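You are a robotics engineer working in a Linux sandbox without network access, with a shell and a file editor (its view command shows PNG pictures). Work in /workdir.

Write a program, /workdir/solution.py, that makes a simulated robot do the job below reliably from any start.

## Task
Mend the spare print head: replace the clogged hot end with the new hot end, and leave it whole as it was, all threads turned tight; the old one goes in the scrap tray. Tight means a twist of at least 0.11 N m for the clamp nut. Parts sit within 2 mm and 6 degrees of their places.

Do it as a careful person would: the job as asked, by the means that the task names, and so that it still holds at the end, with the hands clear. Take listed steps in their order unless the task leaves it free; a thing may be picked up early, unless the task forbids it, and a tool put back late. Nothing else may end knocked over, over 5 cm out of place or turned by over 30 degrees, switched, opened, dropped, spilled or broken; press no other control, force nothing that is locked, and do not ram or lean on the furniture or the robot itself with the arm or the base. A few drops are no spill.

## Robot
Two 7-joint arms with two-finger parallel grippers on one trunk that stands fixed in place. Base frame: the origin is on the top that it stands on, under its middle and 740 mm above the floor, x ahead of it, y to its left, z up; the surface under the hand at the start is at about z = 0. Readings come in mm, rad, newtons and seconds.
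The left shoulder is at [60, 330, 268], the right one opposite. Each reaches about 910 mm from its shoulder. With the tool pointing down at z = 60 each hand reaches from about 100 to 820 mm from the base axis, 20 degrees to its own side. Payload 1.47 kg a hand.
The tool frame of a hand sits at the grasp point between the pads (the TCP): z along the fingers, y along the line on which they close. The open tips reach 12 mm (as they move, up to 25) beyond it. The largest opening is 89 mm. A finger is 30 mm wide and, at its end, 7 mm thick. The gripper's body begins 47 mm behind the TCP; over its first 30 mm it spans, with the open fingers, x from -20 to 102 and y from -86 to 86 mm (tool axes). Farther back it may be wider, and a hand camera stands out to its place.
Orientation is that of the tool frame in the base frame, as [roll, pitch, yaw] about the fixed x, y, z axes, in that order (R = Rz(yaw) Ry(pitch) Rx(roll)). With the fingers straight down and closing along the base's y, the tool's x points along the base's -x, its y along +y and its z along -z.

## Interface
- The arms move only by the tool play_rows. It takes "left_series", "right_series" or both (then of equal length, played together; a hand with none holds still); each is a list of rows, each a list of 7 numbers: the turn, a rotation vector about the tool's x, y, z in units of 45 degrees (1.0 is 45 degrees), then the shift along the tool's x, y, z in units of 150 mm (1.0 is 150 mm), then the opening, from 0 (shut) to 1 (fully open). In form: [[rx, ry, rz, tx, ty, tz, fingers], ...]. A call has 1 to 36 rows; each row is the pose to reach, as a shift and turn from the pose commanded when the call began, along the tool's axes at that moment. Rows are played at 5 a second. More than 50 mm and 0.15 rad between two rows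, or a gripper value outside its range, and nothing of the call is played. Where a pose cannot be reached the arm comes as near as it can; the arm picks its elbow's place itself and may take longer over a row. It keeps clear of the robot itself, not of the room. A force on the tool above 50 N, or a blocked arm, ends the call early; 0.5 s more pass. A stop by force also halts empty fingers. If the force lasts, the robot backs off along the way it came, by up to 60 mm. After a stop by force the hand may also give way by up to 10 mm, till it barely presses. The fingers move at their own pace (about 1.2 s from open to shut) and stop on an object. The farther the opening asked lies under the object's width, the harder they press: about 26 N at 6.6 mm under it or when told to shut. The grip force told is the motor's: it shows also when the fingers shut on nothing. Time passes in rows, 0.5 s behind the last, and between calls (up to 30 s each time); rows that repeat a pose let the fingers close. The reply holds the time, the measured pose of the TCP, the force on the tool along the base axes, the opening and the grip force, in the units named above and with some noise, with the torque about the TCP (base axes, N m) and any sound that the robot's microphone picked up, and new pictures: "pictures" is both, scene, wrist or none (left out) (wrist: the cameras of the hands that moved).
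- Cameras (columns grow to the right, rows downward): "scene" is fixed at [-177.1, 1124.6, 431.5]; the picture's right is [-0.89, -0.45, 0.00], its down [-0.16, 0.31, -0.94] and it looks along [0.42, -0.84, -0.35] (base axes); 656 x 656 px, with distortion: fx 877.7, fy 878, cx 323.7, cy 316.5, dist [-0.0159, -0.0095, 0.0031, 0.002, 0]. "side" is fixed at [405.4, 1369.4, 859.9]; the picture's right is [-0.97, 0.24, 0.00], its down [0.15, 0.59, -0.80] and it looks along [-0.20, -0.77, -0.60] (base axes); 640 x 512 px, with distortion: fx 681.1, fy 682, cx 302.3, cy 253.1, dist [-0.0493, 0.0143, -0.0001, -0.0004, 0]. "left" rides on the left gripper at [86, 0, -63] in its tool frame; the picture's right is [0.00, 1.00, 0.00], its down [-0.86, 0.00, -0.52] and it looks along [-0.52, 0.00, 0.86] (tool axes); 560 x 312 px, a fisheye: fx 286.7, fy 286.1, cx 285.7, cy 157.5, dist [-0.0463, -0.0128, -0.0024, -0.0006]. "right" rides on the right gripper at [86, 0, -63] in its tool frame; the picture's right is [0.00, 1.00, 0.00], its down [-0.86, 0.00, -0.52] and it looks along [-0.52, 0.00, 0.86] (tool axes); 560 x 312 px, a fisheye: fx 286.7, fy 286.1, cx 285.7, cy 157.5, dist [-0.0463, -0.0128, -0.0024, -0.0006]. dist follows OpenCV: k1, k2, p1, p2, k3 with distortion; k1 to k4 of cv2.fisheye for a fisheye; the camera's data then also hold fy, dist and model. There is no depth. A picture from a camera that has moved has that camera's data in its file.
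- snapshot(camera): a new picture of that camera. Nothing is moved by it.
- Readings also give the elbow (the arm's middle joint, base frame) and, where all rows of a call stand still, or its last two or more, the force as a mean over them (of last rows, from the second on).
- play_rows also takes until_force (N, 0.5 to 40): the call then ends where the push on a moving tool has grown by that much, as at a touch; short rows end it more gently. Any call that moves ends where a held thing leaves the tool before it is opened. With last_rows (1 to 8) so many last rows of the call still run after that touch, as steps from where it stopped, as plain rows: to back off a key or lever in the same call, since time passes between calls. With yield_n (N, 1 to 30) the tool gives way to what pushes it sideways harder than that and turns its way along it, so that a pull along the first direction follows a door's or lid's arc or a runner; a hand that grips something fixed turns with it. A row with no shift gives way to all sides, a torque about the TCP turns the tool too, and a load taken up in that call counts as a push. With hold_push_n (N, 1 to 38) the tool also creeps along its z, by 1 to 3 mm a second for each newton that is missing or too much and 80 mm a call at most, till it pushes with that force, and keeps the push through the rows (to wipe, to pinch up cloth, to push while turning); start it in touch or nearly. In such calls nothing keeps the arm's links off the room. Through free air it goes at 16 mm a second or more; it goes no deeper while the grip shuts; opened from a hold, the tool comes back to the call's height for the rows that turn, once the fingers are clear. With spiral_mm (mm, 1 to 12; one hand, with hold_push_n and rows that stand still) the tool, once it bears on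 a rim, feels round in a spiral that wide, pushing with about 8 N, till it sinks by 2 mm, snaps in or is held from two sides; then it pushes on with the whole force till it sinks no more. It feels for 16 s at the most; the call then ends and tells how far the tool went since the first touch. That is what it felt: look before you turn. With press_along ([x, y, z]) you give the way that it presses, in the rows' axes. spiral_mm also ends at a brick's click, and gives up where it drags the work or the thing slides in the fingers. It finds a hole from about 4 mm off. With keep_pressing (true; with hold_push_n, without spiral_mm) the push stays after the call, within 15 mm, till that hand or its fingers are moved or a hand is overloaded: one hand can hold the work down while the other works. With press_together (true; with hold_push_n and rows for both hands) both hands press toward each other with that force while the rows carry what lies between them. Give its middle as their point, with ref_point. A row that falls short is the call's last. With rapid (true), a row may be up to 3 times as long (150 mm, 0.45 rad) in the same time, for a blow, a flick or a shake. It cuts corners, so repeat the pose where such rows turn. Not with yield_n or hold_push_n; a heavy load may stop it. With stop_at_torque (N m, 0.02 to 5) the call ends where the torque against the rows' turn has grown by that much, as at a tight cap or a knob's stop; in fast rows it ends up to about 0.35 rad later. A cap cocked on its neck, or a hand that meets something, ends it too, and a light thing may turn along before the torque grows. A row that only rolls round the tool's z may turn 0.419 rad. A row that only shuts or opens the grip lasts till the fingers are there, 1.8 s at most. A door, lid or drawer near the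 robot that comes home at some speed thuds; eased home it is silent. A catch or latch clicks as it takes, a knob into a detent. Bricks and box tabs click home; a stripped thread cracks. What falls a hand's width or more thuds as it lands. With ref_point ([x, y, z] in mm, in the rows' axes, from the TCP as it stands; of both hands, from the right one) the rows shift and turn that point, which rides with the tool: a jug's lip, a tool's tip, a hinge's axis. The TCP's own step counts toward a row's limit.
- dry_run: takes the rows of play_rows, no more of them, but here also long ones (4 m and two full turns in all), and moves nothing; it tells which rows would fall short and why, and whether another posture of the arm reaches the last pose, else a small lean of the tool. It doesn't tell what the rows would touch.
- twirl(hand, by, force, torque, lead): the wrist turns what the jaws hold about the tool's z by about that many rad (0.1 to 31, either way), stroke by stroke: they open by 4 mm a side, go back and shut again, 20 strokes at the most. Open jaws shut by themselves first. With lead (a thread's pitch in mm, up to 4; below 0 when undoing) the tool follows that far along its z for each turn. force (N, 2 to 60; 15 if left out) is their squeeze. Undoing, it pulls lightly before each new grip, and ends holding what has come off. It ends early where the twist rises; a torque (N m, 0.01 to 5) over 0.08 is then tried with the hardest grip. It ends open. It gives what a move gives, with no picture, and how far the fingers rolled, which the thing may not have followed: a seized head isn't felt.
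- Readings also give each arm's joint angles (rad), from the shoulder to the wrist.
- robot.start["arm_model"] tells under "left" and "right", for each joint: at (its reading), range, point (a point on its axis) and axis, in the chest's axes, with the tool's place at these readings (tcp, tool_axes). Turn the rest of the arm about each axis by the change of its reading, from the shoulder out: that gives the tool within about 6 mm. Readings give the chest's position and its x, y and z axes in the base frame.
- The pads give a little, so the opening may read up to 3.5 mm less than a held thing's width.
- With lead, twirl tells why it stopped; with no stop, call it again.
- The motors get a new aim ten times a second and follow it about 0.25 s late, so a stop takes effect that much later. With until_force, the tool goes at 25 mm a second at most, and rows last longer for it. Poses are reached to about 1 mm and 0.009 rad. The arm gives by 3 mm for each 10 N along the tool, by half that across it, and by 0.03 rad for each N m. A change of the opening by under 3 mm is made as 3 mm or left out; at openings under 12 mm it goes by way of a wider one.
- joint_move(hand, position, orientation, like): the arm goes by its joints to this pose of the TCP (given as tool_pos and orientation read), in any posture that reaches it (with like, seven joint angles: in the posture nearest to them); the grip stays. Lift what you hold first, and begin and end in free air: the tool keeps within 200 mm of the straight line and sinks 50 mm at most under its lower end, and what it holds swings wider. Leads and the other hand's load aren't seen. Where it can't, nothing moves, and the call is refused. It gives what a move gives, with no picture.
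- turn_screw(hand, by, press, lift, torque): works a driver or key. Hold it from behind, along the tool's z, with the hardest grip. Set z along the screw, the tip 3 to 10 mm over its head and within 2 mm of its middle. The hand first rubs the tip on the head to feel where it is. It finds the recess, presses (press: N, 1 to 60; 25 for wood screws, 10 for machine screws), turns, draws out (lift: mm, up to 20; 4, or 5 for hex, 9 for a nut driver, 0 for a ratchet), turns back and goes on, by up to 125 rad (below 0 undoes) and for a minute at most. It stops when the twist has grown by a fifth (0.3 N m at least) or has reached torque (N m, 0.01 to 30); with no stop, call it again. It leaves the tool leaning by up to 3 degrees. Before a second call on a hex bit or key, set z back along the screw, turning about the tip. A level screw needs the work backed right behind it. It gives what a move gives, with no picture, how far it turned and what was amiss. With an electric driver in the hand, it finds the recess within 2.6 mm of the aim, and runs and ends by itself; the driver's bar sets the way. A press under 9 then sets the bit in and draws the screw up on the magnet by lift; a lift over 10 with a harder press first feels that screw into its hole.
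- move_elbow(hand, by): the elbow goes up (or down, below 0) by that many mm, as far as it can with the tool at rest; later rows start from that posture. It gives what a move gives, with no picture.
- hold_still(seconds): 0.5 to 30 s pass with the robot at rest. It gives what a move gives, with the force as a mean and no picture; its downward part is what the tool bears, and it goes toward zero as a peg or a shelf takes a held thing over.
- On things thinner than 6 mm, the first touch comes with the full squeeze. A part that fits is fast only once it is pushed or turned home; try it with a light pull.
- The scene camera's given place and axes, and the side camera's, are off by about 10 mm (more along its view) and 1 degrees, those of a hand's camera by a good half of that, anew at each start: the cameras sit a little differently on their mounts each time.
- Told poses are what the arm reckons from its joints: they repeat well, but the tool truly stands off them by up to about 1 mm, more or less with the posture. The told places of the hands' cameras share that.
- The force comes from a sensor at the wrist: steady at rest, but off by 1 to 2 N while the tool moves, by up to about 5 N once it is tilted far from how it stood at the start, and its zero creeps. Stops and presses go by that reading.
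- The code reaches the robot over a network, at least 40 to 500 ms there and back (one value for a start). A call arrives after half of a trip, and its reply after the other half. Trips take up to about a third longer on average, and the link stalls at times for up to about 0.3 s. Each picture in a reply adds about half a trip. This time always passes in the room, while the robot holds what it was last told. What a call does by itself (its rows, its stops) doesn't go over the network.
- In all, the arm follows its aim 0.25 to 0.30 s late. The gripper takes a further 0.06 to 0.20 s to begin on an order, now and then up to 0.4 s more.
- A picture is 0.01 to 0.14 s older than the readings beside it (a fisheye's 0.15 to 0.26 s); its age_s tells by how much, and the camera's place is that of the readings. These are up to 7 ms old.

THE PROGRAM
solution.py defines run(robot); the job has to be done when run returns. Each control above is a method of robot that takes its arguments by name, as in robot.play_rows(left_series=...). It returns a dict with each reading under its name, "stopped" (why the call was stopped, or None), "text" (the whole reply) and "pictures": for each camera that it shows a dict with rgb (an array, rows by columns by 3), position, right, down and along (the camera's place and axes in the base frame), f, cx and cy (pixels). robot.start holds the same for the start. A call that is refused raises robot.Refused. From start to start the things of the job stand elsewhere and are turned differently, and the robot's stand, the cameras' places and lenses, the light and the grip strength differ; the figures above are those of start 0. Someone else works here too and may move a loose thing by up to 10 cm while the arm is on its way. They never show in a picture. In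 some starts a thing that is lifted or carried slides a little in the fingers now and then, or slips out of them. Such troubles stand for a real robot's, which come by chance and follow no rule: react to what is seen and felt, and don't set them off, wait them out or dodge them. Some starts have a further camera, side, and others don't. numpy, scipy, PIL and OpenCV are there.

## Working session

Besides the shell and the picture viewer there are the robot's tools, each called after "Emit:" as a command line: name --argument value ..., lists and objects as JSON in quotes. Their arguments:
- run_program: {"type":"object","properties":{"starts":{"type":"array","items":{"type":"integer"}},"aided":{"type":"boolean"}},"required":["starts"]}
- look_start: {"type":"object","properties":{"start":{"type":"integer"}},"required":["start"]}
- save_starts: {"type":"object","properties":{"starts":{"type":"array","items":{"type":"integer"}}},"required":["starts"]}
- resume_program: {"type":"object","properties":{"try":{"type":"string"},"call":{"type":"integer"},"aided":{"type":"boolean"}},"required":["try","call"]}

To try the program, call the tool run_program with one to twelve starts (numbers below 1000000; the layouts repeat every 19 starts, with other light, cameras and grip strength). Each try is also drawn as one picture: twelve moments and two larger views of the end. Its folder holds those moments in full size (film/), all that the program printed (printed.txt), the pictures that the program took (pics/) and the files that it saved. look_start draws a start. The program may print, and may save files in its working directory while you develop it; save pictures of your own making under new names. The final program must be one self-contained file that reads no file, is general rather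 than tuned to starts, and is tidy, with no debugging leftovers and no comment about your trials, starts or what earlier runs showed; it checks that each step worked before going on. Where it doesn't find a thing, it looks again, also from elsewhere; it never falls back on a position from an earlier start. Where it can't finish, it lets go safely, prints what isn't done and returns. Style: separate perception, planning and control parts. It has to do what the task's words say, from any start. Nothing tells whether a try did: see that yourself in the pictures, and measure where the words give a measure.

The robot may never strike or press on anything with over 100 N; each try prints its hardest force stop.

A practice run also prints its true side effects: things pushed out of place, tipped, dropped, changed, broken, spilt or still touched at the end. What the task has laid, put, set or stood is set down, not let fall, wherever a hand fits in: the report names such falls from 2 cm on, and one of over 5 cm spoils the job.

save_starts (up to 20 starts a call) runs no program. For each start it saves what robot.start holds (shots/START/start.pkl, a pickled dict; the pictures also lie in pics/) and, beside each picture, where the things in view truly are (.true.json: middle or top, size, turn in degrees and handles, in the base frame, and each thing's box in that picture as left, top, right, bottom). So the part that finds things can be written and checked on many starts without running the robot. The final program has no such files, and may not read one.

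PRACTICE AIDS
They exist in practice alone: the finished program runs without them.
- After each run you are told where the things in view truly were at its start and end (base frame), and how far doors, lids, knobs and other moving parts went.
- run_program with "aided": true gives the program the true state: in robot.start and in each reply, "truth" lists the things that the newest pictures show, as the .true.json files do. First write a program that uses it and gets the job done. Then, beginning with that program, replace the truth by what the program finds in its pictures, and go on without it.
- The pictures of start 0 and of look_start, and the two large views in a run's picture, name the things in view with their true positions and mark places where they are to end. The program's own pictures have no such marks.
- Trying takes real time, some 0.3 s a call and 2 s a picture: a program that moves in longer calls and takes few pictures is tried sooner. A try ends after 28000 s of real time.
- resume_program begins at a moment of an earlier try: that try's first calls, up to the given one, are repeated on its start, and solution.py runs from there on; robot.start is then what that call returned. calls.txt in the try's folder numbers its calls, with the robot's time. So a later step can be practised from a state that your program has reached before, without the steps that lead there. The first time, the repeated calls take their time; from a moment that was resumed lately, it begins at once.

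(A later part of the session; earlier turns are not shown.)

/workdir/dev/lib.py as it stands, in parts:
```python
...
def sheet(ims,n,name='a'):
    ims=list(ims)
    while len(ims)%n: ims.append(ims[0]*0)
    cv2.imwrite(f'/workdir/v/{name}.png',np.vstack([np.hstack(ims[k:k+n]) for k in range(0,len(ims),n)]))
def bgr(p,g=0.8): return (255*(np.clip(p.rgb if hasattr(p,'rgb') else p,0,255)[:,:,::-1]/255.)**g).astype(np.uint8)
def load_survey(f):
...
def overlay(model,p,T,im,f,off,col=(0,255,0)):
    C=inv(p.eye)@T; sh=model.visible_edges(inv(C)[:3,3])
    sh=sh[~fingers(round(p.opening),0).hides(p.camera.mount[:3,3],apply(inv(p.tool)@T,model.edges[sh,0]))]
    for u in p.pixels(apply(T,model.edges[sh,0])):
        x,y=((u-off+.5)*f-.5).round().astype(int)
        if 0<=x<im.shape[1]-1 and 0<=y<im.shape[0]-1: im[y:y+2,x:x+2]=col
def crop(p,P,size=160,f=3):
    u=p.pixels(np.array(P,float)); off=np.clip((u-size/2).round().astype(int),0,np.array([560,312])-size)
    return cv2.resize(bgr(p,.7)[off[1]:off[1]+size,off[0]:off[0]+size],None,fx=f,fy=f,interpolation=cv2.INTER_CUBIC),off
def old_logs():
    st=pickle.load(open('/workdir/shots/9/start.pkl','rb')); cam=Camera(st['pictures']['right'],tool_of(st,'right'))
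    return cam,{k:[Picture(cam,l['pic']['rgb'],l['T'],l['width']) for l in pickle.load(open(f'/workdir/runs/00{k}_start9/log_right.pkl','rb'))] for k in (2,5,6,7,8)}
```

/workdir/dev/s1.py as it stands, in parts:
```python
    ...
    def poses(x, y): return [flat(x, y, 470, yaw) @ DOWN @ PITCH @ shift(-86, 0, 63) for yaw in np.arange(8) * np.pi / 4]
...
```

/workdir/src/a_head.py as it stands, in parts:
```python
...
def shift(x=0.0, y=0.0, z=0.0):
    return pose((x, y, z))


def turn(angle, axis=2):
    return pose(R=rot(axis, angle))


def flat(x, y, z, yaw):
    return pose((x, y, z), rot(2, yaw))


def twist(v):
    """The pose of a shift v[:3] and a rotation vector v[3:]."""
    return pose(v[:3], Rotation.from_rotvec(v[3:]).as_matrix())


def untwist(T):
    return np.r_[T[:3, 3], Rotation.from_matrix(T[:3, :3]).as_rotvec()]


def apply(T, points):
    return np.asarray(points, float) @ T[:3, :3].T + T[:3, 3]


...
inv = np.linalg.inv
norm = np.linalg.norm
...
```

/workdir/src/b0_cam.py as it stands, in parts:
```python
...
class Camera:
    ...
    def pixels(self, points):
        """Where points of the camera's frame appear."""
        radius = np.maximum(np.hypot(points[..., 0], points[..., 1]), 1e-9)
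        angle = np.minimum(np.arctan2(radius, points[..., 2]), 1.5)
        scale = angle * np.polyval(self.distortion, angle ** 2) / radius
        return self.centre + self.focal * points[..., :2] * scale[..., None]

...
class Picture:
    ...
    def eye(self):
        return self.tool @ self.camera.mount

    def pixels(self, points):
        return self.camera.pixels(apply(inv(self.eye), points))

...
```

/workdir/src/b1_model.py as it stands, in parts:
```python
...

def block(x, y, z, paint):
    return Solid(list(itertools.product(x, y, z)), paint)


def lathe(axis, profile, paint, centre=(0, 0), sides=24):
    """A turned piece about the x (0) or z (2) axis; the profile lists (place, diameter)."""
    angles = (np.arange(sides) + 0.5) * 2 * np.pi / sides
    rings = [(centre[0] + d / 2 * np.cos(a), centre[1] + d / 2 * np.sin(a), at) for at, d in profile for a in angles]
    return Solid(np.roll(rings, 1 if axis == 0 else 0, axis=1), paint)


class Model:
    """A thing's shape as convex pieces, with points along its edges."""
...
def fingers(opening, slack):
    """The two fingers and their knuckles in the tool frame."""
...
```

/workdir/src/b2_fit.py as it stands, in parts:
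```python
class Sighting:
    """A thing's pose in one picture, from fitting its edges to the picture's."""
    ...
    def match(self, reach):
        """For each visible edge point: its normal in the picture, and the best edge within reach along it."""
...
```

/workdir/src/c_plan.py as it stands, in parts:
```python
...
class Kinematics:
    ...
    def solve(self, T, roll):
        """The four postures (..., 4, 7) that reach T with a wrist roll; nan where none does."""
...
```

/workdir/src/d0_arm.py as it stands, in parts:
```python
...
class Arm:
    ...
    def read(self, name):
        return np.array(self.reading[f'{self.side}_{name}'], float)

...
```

View /workdir/v/a.png

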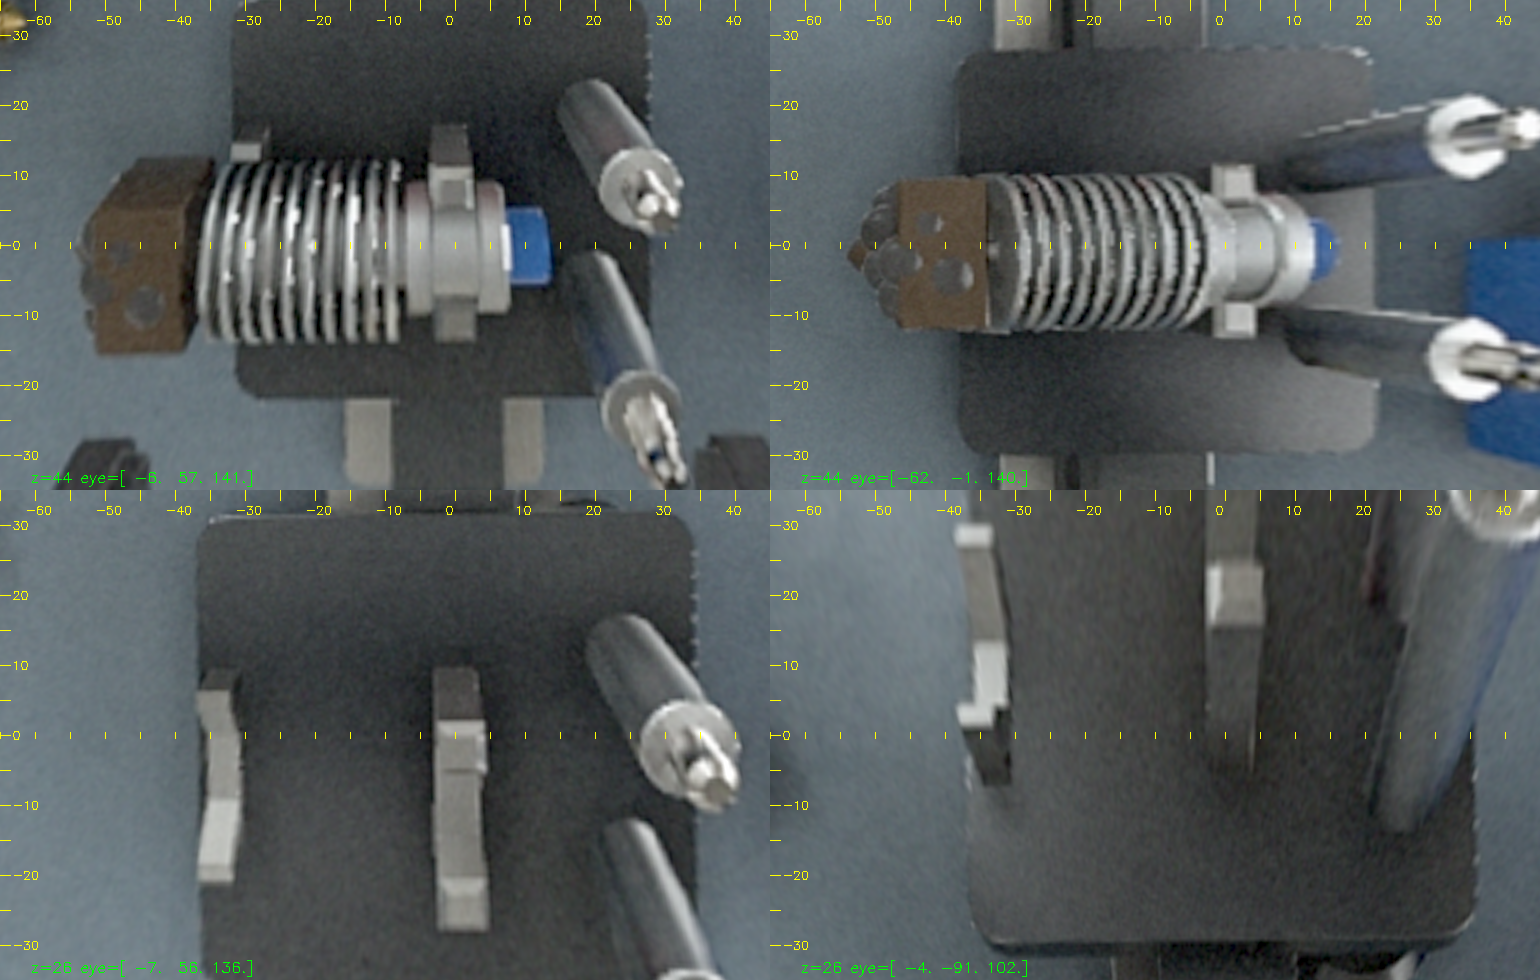

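```bash
cd /workdir/dev; cat > dims.py <<'E'
exec(open('lib.py').read())
cam,L=old_logs(); cam.mount=pickle.load(open('mount9.pkl','rb'))
P=dict(plx0=-35,plx1=33,ply=34,plz=30,px=23,py=14,pd=10,pz=56,pind=5,pinz=62,fx0=-2.5,fx1=2.5,fy=11,fz=47,
 sx0=-35,sx1=31,sy=22,sz=59,wx=9,wz=31,fanx0=-35,fanx1=5,fany=20,fanz=68,hubd=13,hubx=-15,
 nd=21,nz0=73,nz1=81,stem=9,bore=5,
 hz=44,c1=13,c0=7,cd=9,k0=2.9,kd=16,g0=-3,gd=12,l0=-6,f1=-8,f0=-33,fd=22,b1=-35,b0=-46.5,by=10,bz0=-8,bz1=8)
def rounded(x,y,z,r,paint):
    pts=[(cx+sx*r*np.cos(a),cy+sy*r*np.sin(a),h) for cx,sx in((x[0]+r,-1),(x[1]-r,1)) for cy,sy in((y[0]+r,-1),(y[1]-r,1)) for a in np.linspace(0,np.pi/2,4) for h in z]
    return Solid(pts,paint)
def parts(p):
    g=lambda *k:[p[i] for i in k]
    car=[rounded(g('plx0','plx1'),(-p['ply'],p['ply']),(p['plz']-3,p['plz']),4,'black')]
    for s in(1,-1):
        car+=[lathe(2,[(p['plz'],p['pd']),(p['pz'],p['pd'])],'metal',(p['px'],s*p['py'])),
              block(g('fx0','fx1'),(s*6.2,s*p['fy']),g('plz','fz'),'metal')]
    sh=[block(g('sx0','sx1'),(-p['sy'],p['sy']),g('pz','sz'),'blue')]+[block(g('sx0','wx'),(s*(p['sy']-2),s*p['sy']),g('wz','pz'),'blue') for s in(1,-1)]
    sh+=[rounded(g('fanx0','fanx1'),(-p['fany'],p['fany']),g('sz','fanz'),3,'black'),lathe(2,[(p['fanz'],p['hubd']),(p['fanz']+.2,p['hubd'])],'metal',(p['hubx'],0))]
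    c=(p['px'],-p['py'])
    nut=[lathe(2,[(p['sz'],p['stem']),(p['nz0'],p['stem'])],'red',c),lathe(2,[(p['nz0'],p['nd']),(p['nz1'],p['nd'])],'red',c)]
    c=(0,p['hz']); cyl=lambda a,b,d,paint='metal':lathe(0,[(p[a],p[d]),(p[b],p[d])],paint,c)
    he=[cyl('c0','c1','cd','blue'),cyl('k0','c0','kd'),cyl('g0','k0','gd'),cyl('l0','g0','kd'),cyl('f0','f1','fd'),block(g('b0','b1'),(-p['by'],p['by']),(p['hz']+p['bz0'],p['hz']+p['bz1']),'metal')]
    return car,sh,nut,he
def sets(p):
    car,sh,nut,he=parts(p); return [car+sh+nut+he,car+sh+he,car+he,car]
PICS=[(0,q) for q in L[2][1:9]+L[5][2:3]]+[(1,L[6][3])]+[(2,q) for q in L[6][13:19]]+[(3,q) for q in L[7][17:22]]
G=flat(230,170,0,0)
def bind(model):
    # every edge point as a mix of two corners
    out=[]; base=0; allp=[]; idx=[]
    for s in model.solids:
        e=np.array(s.edges); C=s.corners
        for pt,d,_,_ in e:
            t=(C-pt)@d; off=norm(C-pt-t[:,None]*d,axis=1); on=np.flatnonzero(off<1e-4)
            a=on[t[on].argmin()]; b=on[t[on].argmax()]; idx.append((base+a,base+b,-t[a]/(t[b]-t[a]))); allp.append(pt)
        base+=len(C)
    return cKDTree(allp),np.array(idx)
keys=list(P); K=len(keys); P0=dict(P); dT=np.zeros((len(PICS),6))
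def corners(p):
    global Solid
    keep=Solid
    class S:
        def __init__(s,c,paint): s.corners=np.array(c,float)
    Solid=S
    try: return [np.vstack([s.corners for s in ss]) for ss in sets(p)]
    finally: Solid=keep
if __name__=='__main__':
  for reach in (7,5,4,3,2.5,2,2,1.5,1.5):
    M=[Model(s) for s in sets(P)]; B=[bind(m) for m in M]
    C0=corners(P); CK=[corners({**P,k:P[k]+.01}) for k in keys]
    n=K+6+6+6*len(PICS); H=np.zeros((n,n)); g=np.zeros(n)
    for i,(m,pic) in enumerate(PICS):
        s=Sighting(M[m],pic,G@twist(dT[i]),np.ones(6),reaches=())
        pts,nrm,tg,w=s.match(reach); ix=B[m][1][B[m][0].query(pts)[1]]; a,b,t=ix[:,0].astype(int),ix[:,1].astype(int),ix[:,2:]
        def res(C,dm=np.zeros(6),dg=np.zeros(6)):
            return ((cam.pixels(apply(inv(pic.eye@twist(dm))@G@twist(dT[i]+dg),C[a]*(1-t)+C[b]*t))-tg)*nrm).sum(-1)
        r=res(C0[m]); J=np.zeros((n,len(r)))
        for k in range(K): J[k]=(res(CK[k][m])-r)/.01
        for k,d in enumerate(1e-4*np.eye(6)):
            J[K+k]=(res(C0[m],dm=d)-r)/1e-4; J[K+6+k]=J[K+12+6*i+k]=(res(C0[m],dg=d)-r)/1e-4
        w=w/(1+(r/(.3*reach))**2)**2; H+=(J*w)@J.T; g+=(J*w)@r
    sig=np.array([.02 if k in('nz1','px','py','hz') else 1.5 for k in keys])
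    pr=np.r_[sig,cam.MOUNT_ERROR,[1,1,1,.003,.003,.02],np.tile([.15,.15,.15,.001,.001,.002],len(PICS))]**-2.
    cur=np.r_[[P[k]-P0[k] for k in keys],np.zeros(12),dT.ravel()]
    d=-np.linalg.solve(H+np.diag(pr),g+pr*cur)
    for k,v in zip(keys,d): P[k]+=v
    cam.mount=cam.mount@twist(d[K:K+6]); G=G@twist(d[K+6:K+12]); dT+=d[K+12:].reshape(-1,6)
  print({k:round(float(v),2) for k,v in P.items()}); print(untwist(G),cam.mount[:3,3],dT.std(0)*[1,1,1,1e3,1e3,1e3])
  pickle.dump((P,G,cam.mount),open('dims.pkl','wb'))
  ims=[]
  for i in (0,2,4,10,12,13,15,17):
    m,p=PICS[i]; im,off=crop(p,(222,170,45),220,2.2); overlay(M[m],p,G@twist(dT[i]),im,2.2,off); ims.append(im)
  sheet(ims,4)
E
time python3 dims.py
```

```text
Traceback (most recent call last):
  File "/workdir/dev/dims.py", line 52, in <module>
    s=Sighting(M[m],pic,G@twist(dT[i]),np.ones(6),reaches=())
  File "/workdir/src/b2_fit.py", line 23, in __init__
    self.support = float(np.mean(weights * (abs(gaps) < 0.8)))      # the share of edges that the picture bears out
                                 ^^^^^^^
UnboundLocalError: cannot access local variable 'weights' where it is not associated with a value

real	0m1.402s
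user	0m1.388s
sys	0m0.124s
```

View /workdir/v/a.png

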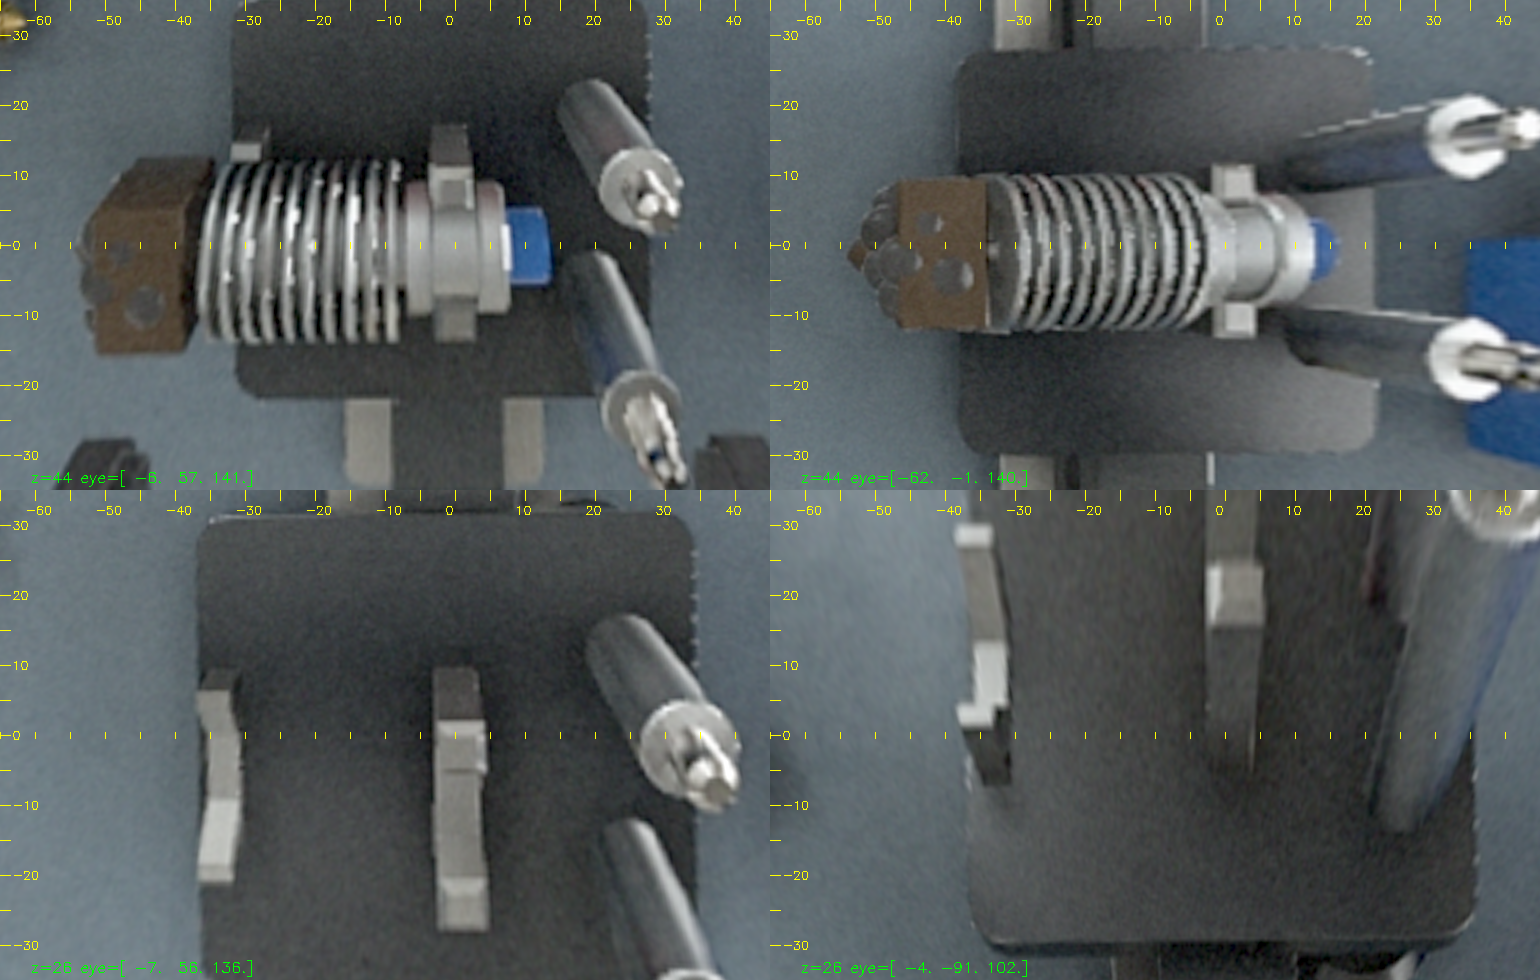

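```bash
cd /workdir/dev; python3 - <<'E'
s=open('dims.py').read()
s=s.replace("s=Sighting(M[m],pic,G@twist(dT[i]),np.ones(6),reaches=())","s=Sighting.__new__(Sighting); s.model,s.picture,s.seen,s.screens=M[m],pic,inv(pic.eye)@G@twist(dT[i]),[(fingers(round(pic.opening),0),pic.tool)]")
open('dims.py','w').write(s)
E
time python3 dims.py
```

```text
{'plx0': -34.77, 'plx1': 32.81, 'ply': 32.87, 'plz': 30.86, 'px': 23.0, 'py': 14.0, 'pd': 10.11, 'pz': 55.81, 'pind': 5.0, 'pinz': 62.0, 'fx0': -2.84, 'fx1': 2.82, 'fy': 12.05, 'fz': 46.03, 'sx0': -35.08, 'sx1': 31.13, 'sy': 22.05, 'sz': 59.05, 'wx': 8.24, 'wz': 31.81, 'fanx0': -33.97, 'fanx1': 5.28, 'fany': 19.98, 'fanz': 68.38, 'hubd': 14.3, 'hubx': -13.97, 'nd': 20.8, 'nz0': 72.26, 'nz1': 81.0, 'stem': 10.26, 'bore': 5.0, 'hz': 44.0, 'c1': 13.06, 'c0': 7.09, 'cd': 8.28, 'k0': 3.48, 'kd': 15.79, 'g0': -2.87, 'gd': 11.84, 'l0': -6.39, 'f1': -8.06, 'f0': -32.97, 'fd': 21.85, 'b1': -34.66, 'b0': -47.76, 'by': 9.67, 'bz0': -7.62, 'bz1': 7.57}
[229.86 169.85  -0.01   0.     0.    -0.  ] [ 80.47  -0.09 -55.33] [0.11 0.11 0.07 0.23 0.25 0.39]
real	0m9.084s
user	0m13.232s
sys	0m0.188s
```

View /workdir/v/a.png

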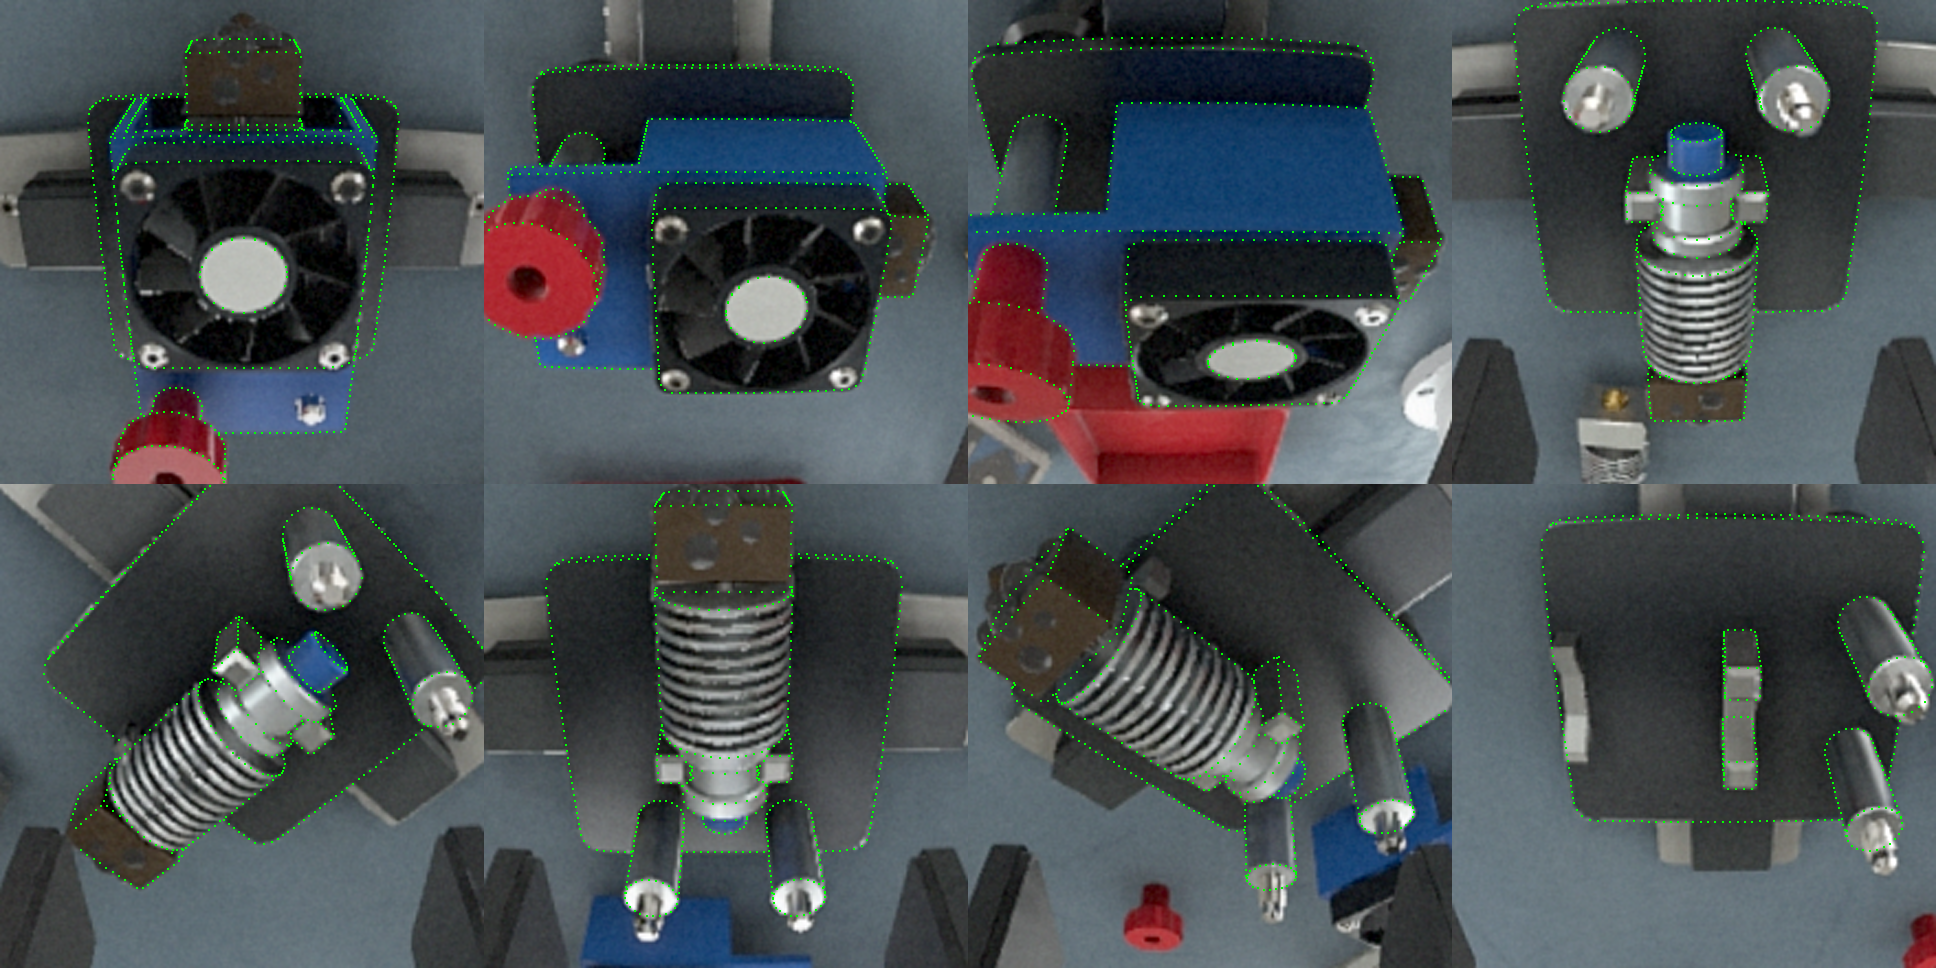

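```bash
cd /workdir/dev; python3 - <<'E'
s=open('dims.py').read()
s=s.replace("def rounded","P.update(ply=33,plz=31,fx0=-2.8,fx1=2.8,fy=12,fz=46,wx=8,fanx0=-34,fanx1=6,fanz=68.5,hubd=14,hubx=-14,nz0=72,stem=10,cd=8,k0=3.2,g0=-3.2,l0=-6.3,b0=-47,b1=-35)\ndef rounded").replace("(7,5,4,3,2.5,2,2,1.5,1.5)","(3,3,2.5,2,2,1.5,1.5,1.5)")
open('dims.py','w').write(s)
E
python3 dims.py; cat > t9.py <<'E'
exec(open('lib.py').read())
cam,L=old_logs(); cam.mount=pickle.load(open('dims.pkl','rb'))[2]
f=lambda p:cv2.resize(bgr(p,.7)[72:312,160:400],None,fx=2,fy=2,interpolation=cv2.INTER_CUBIC)
sheet([f(L[7][14]),f(L[6][10]),f(L[6][0]),crop(L[2][9],(117,197,11),120,4)[0]],4)
E
python3 t9.py
```

```text
{'plx0': -34.77, 'plx1': 32.84, 'ply': 32.86, 'plz': 30.85, 'px': 23.0, 'py': 14.0, 'pd': 10.11, 'pz': 55.78, 'pind': 5.0, 'pinz': 62.0, 'fx0': -2.88, 'fx1': 2.8, 'fy': 12.05, 'fz': 45.99, 'sx0': -35.07, 'sx1': 31.13, 'sy': 22.06, 'sz': 59.03, 'wx': 8.25, 'wz': 31.77, 'fanx0': -34.0, 'fanx1': 5.87, 'fany': 19.97, 'fanz': 68.35, 'hubd': 14.31, 'hubx': -13.99, 'nd': 20.79, 'nz0': 72.2, 'nz1': 81.0, 'stem': 10.3, 'bore': 5.0, 'hz': 44.0, 'c1': 13.07, 'c0': 7.12, 'cd': 8.02, 'k0': 3.52, 'kd': 15.83, 'g0': -2.75, 'gd': 11.8, 'l0': -6.4, 'f1': -7.96, 'f0': -32.93, 'fd': 21.93, 'b1': -34.7, 'b0': -47.67, 'by': 9.73, 'bz0': -7.59, 'bz1': 7.58}
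[229.86 169.86   0.04   0.     0.    -0.  ] [ 80.5   -0.11 -55.4 ] [0.09 0.09 0.07 0.2  0.2  0.36]
```

View /workdir/v/a.png

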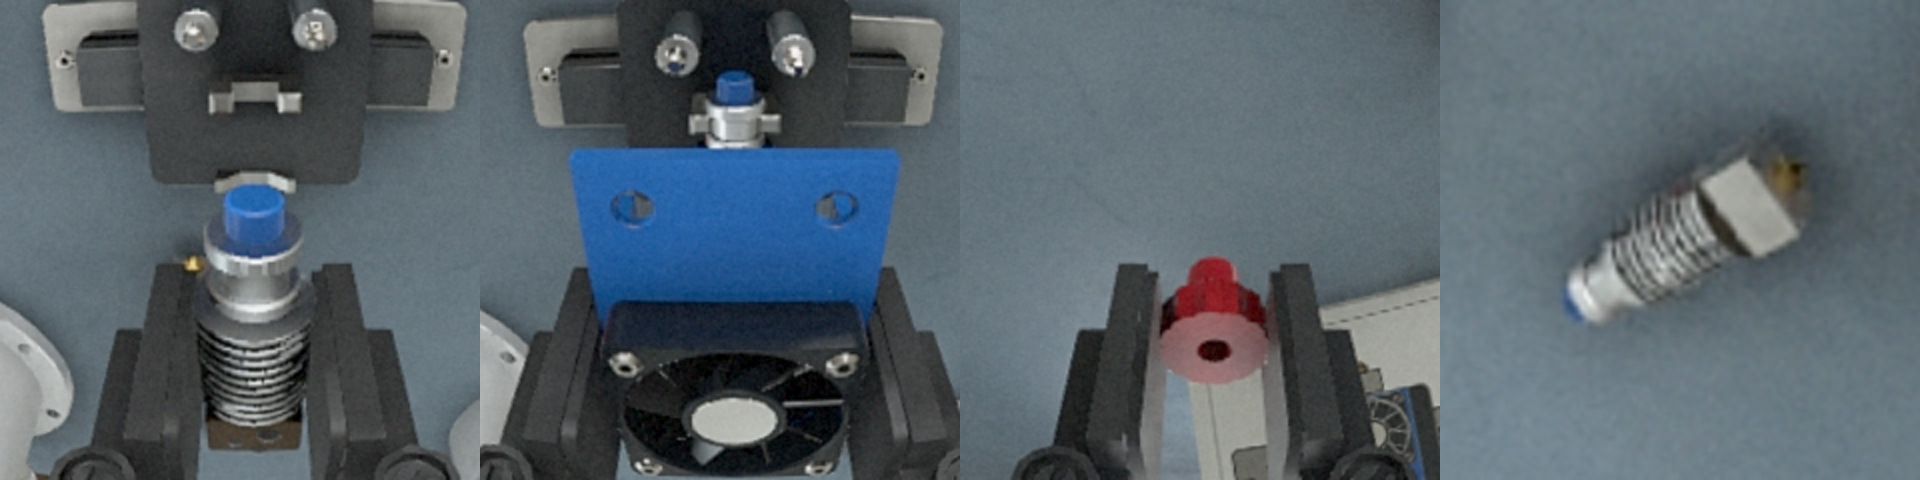

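```bash
cd /workdir; python3 - <<'E'
s=open('src/b1_model.py').read()
old=s[s.index("def block("):s.index("def lathe(")]
new='''def block(x, y, z, paint, radius=0):
    """A box between these bounds; its upright edges may be rounded."""
    arc = np.linspace(0, np.pi / 2, 4 if radius else 1)
    return Solid([(x[i] + (2 * i - 1) * radius * (np.cos(a) - 1), y[j] + (2 * j - 1) * radius * (np.sin(a) - 1), h)
                  for i in (0, 1) for j in (0, 1) for a in arc for h in z], paint)


'''
s=s.replace(old,new)
open('src/b1_model.py','w').write(s)
E
cat > dev/t10.py <<'E'
exec(open('lib.py').read())
ims=[]
for f,ks in (('014_start25',(2,3)),('014_start26',(3,6)),('014_start30',(6,)),('014_start31',(7,))):
    b,arms,truth,D=load_survey(f'/workdir/runs/{f}/survey.pkl')
    for k in ks:
        p=b.pictures[k]; e=p.paints
        im=np.zeros(p.rgb.shape,np.float32)
        im+=np.clip(e['metal'],0,1)[...,None]*(0,160,0)+np.clip(e['blue'],0,1)[...,None]*(255,60,0)+np.clip(e['red'],0,1)[...,None]*(0,0,255)+np.clip(e['black'],0,1)[...,None]*(70,70,70)
        ims+=[bgr(p),np.clip(im,0,255).astype(np.uint8)]
sheet(ims,4)
E
cd dev; python3 t10.py
```

```text
(no output)
```

View /workdir/v/a.png

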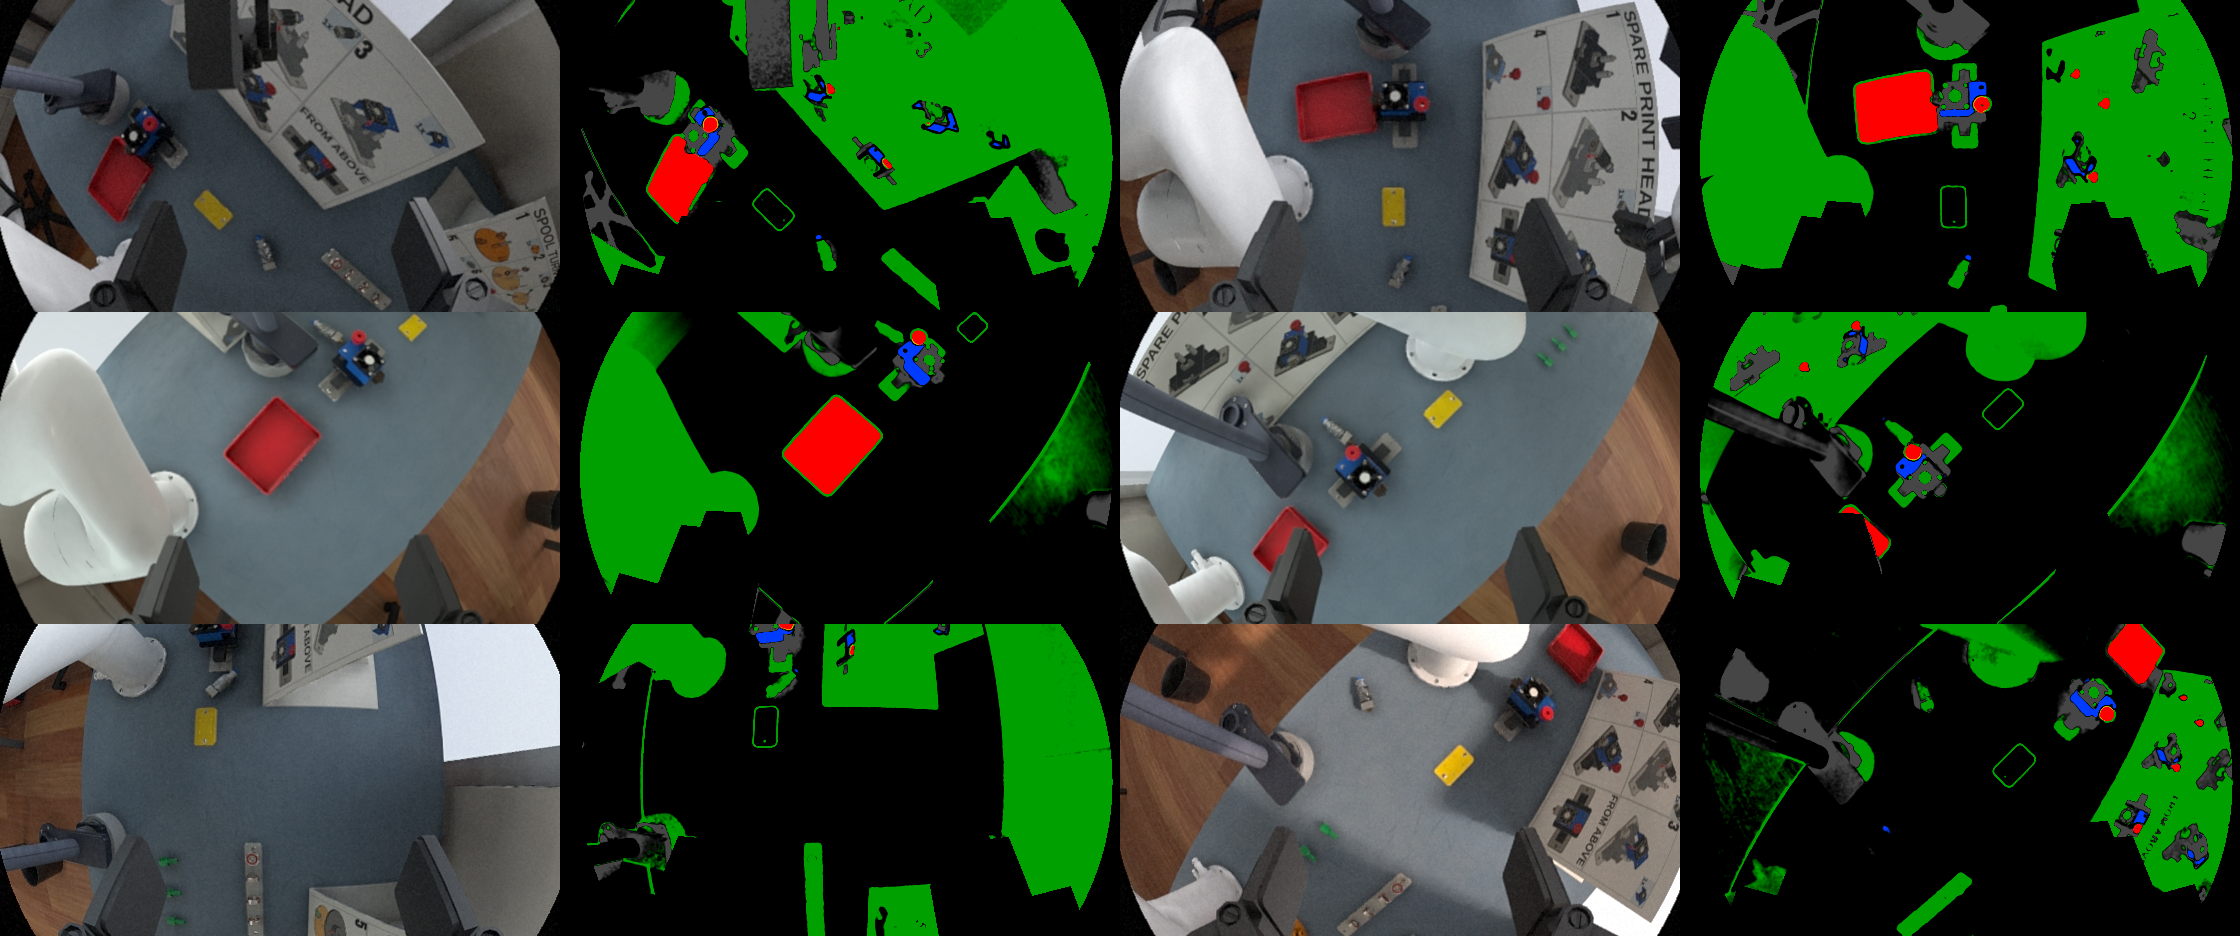

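```bash
cd /workdir; cat >> src/b1_model.py <<'E'
def joined(*placed):
    """One model from models at their poses."""
    return Model([Solid(apply(at, solid.corners), solid.paint) for model, at in placed for solid in model.solids])


# The head's frame lies on the bench under the fork, with x toward the two posts.
CARRIAGE = Model([block((-34.8, 32.8), (-32.9, 32.9), (28, 30.9), 'black', 4)]
                 + [lathe(2, [(30.9, 10), (55.8, 10)], 'metal', (23, y)) for y in (-14, 14)]
                 + [block((-2.8, 2.8), (6.2 * s, 12 * s), (30.9, 46), 'metal') for s in (-1, 1)])
NUT = Model([lathe(2, [(0, 10.2), (13.2, 10.2)], 'red'), lathe(2, [(13.2, 20.8), (22, 20.8)], 'red'),
             lathe(2, [(22, 5.4), (22.1, 5.4)], 'hole')])
SHROUD = Model([block((-35, 31.1), (-22, 22), (24.9, 28), 'blue'), block((-34, 6), (-20, 20), (28, 37.4), 'black', 3),
                lathe(2, [(37.4, 14.3), (37.6, 14.3)], 'metal', (-14, 0))]
               + [block((-35, 8.2), (20 * s, 22 * s), (0.5, 24.9), 'blue') for s in (-1, 1)]
               + [lathe(2, [(28, 6), (28.1, 6)], 'hole', (23, y)) for y in (-14, 14)])
HOT_END = Model([lathe(0, [(a, d), (b, d)], 'metal') for a, b, d in
                 ((-12.5, 12.5, 22), (14.1, 17.6, 15.9), (17.6, 23.9, 11.9), (23.9, 27.6, 15.9))]
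                + [lathe(0, [(27.6, 8), (33.5, 8)], 'blue'), block((-27, -14.3), (-9.8, 9.8), (-7.7, 7.7), 'metal')])
NUT_SEAT, SHROUD_SEAT, HOT_END_SEAT = shift(23, -14, 59), shift(z=31), shift(-20.5, 0, 44)
HEAD = joined((CARRIAGE, shift()), (HOT_END, HOT_END_SEAT), (SHROUD, SHROUD_SEAT), (NUT, NUT_SEAT))
TRAY = Model([block((-65, 65), (-50, 50), (0, 25), 'red', 8)])
# A leaflet's frame lies at the middle of its foot, with x toward its back.
LEAN = turn(np.radians(30), 1)
LEAFLET = Model([Solid(apply(LEAN, block((0, 1), (-210, 210), (0, 306), '').corners), 'metal'),
                 block((0, 190), (-210, 210), (0, 1), 'metal')])


E
cat > dev/t11.py <<'E'
exec(open('lib.py').read())
ims=[]
for f,ks in (('014_start25',(2,3)),('014_start26',(6,)),('014_start30',(6,7)),('014_start31',(7,))):
    b,arms,truth,D=load_survey(f'/workdir/runs/{f}/survey.pkl')
    for k in ks:
        p=b.pictures[k]; im=cv2.resize(bgr(p),None,fx=1.2,fy=1.2)
        for t in truth:
            if t['name']=='leaflet':
                T=flat(*t['centre'][:2],0,np.radians(t['yaw']+90))@shift(-96.5); overlay(LEAFLET,p,T,im,1.2,0)
            if t['name']=='scrap tray': overlay(TRAY,p,flat(*t['centre'][:2],0,np.radians(t['yaw'])),im,1.2,0)
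        ims.append(im)
    print([(t['centre'],t['yaw'],t['size']) for t in truth if t['name']=='leaflet'])
sheet(ims,3)
E
cd dev; python3 t11.py
```

```text
[([340.0, 17.0, 133.0], -49.0, [420.0, 193.0, 265.0])]
[]
[([479.0, -280.0, 133.0], -90.0, [420.0, 193.0, 265.0]), ([403.0, 442.0, 133.0], -90.0, [420.0, 193.0, 265.0])]
[([479.0, -280.0, 133.0], -90.0, [420.0, 193.0, 265.0]), ([441.0, 419.0, 133.0], -79.0, [420.0, 193.0, 265.0])]
```

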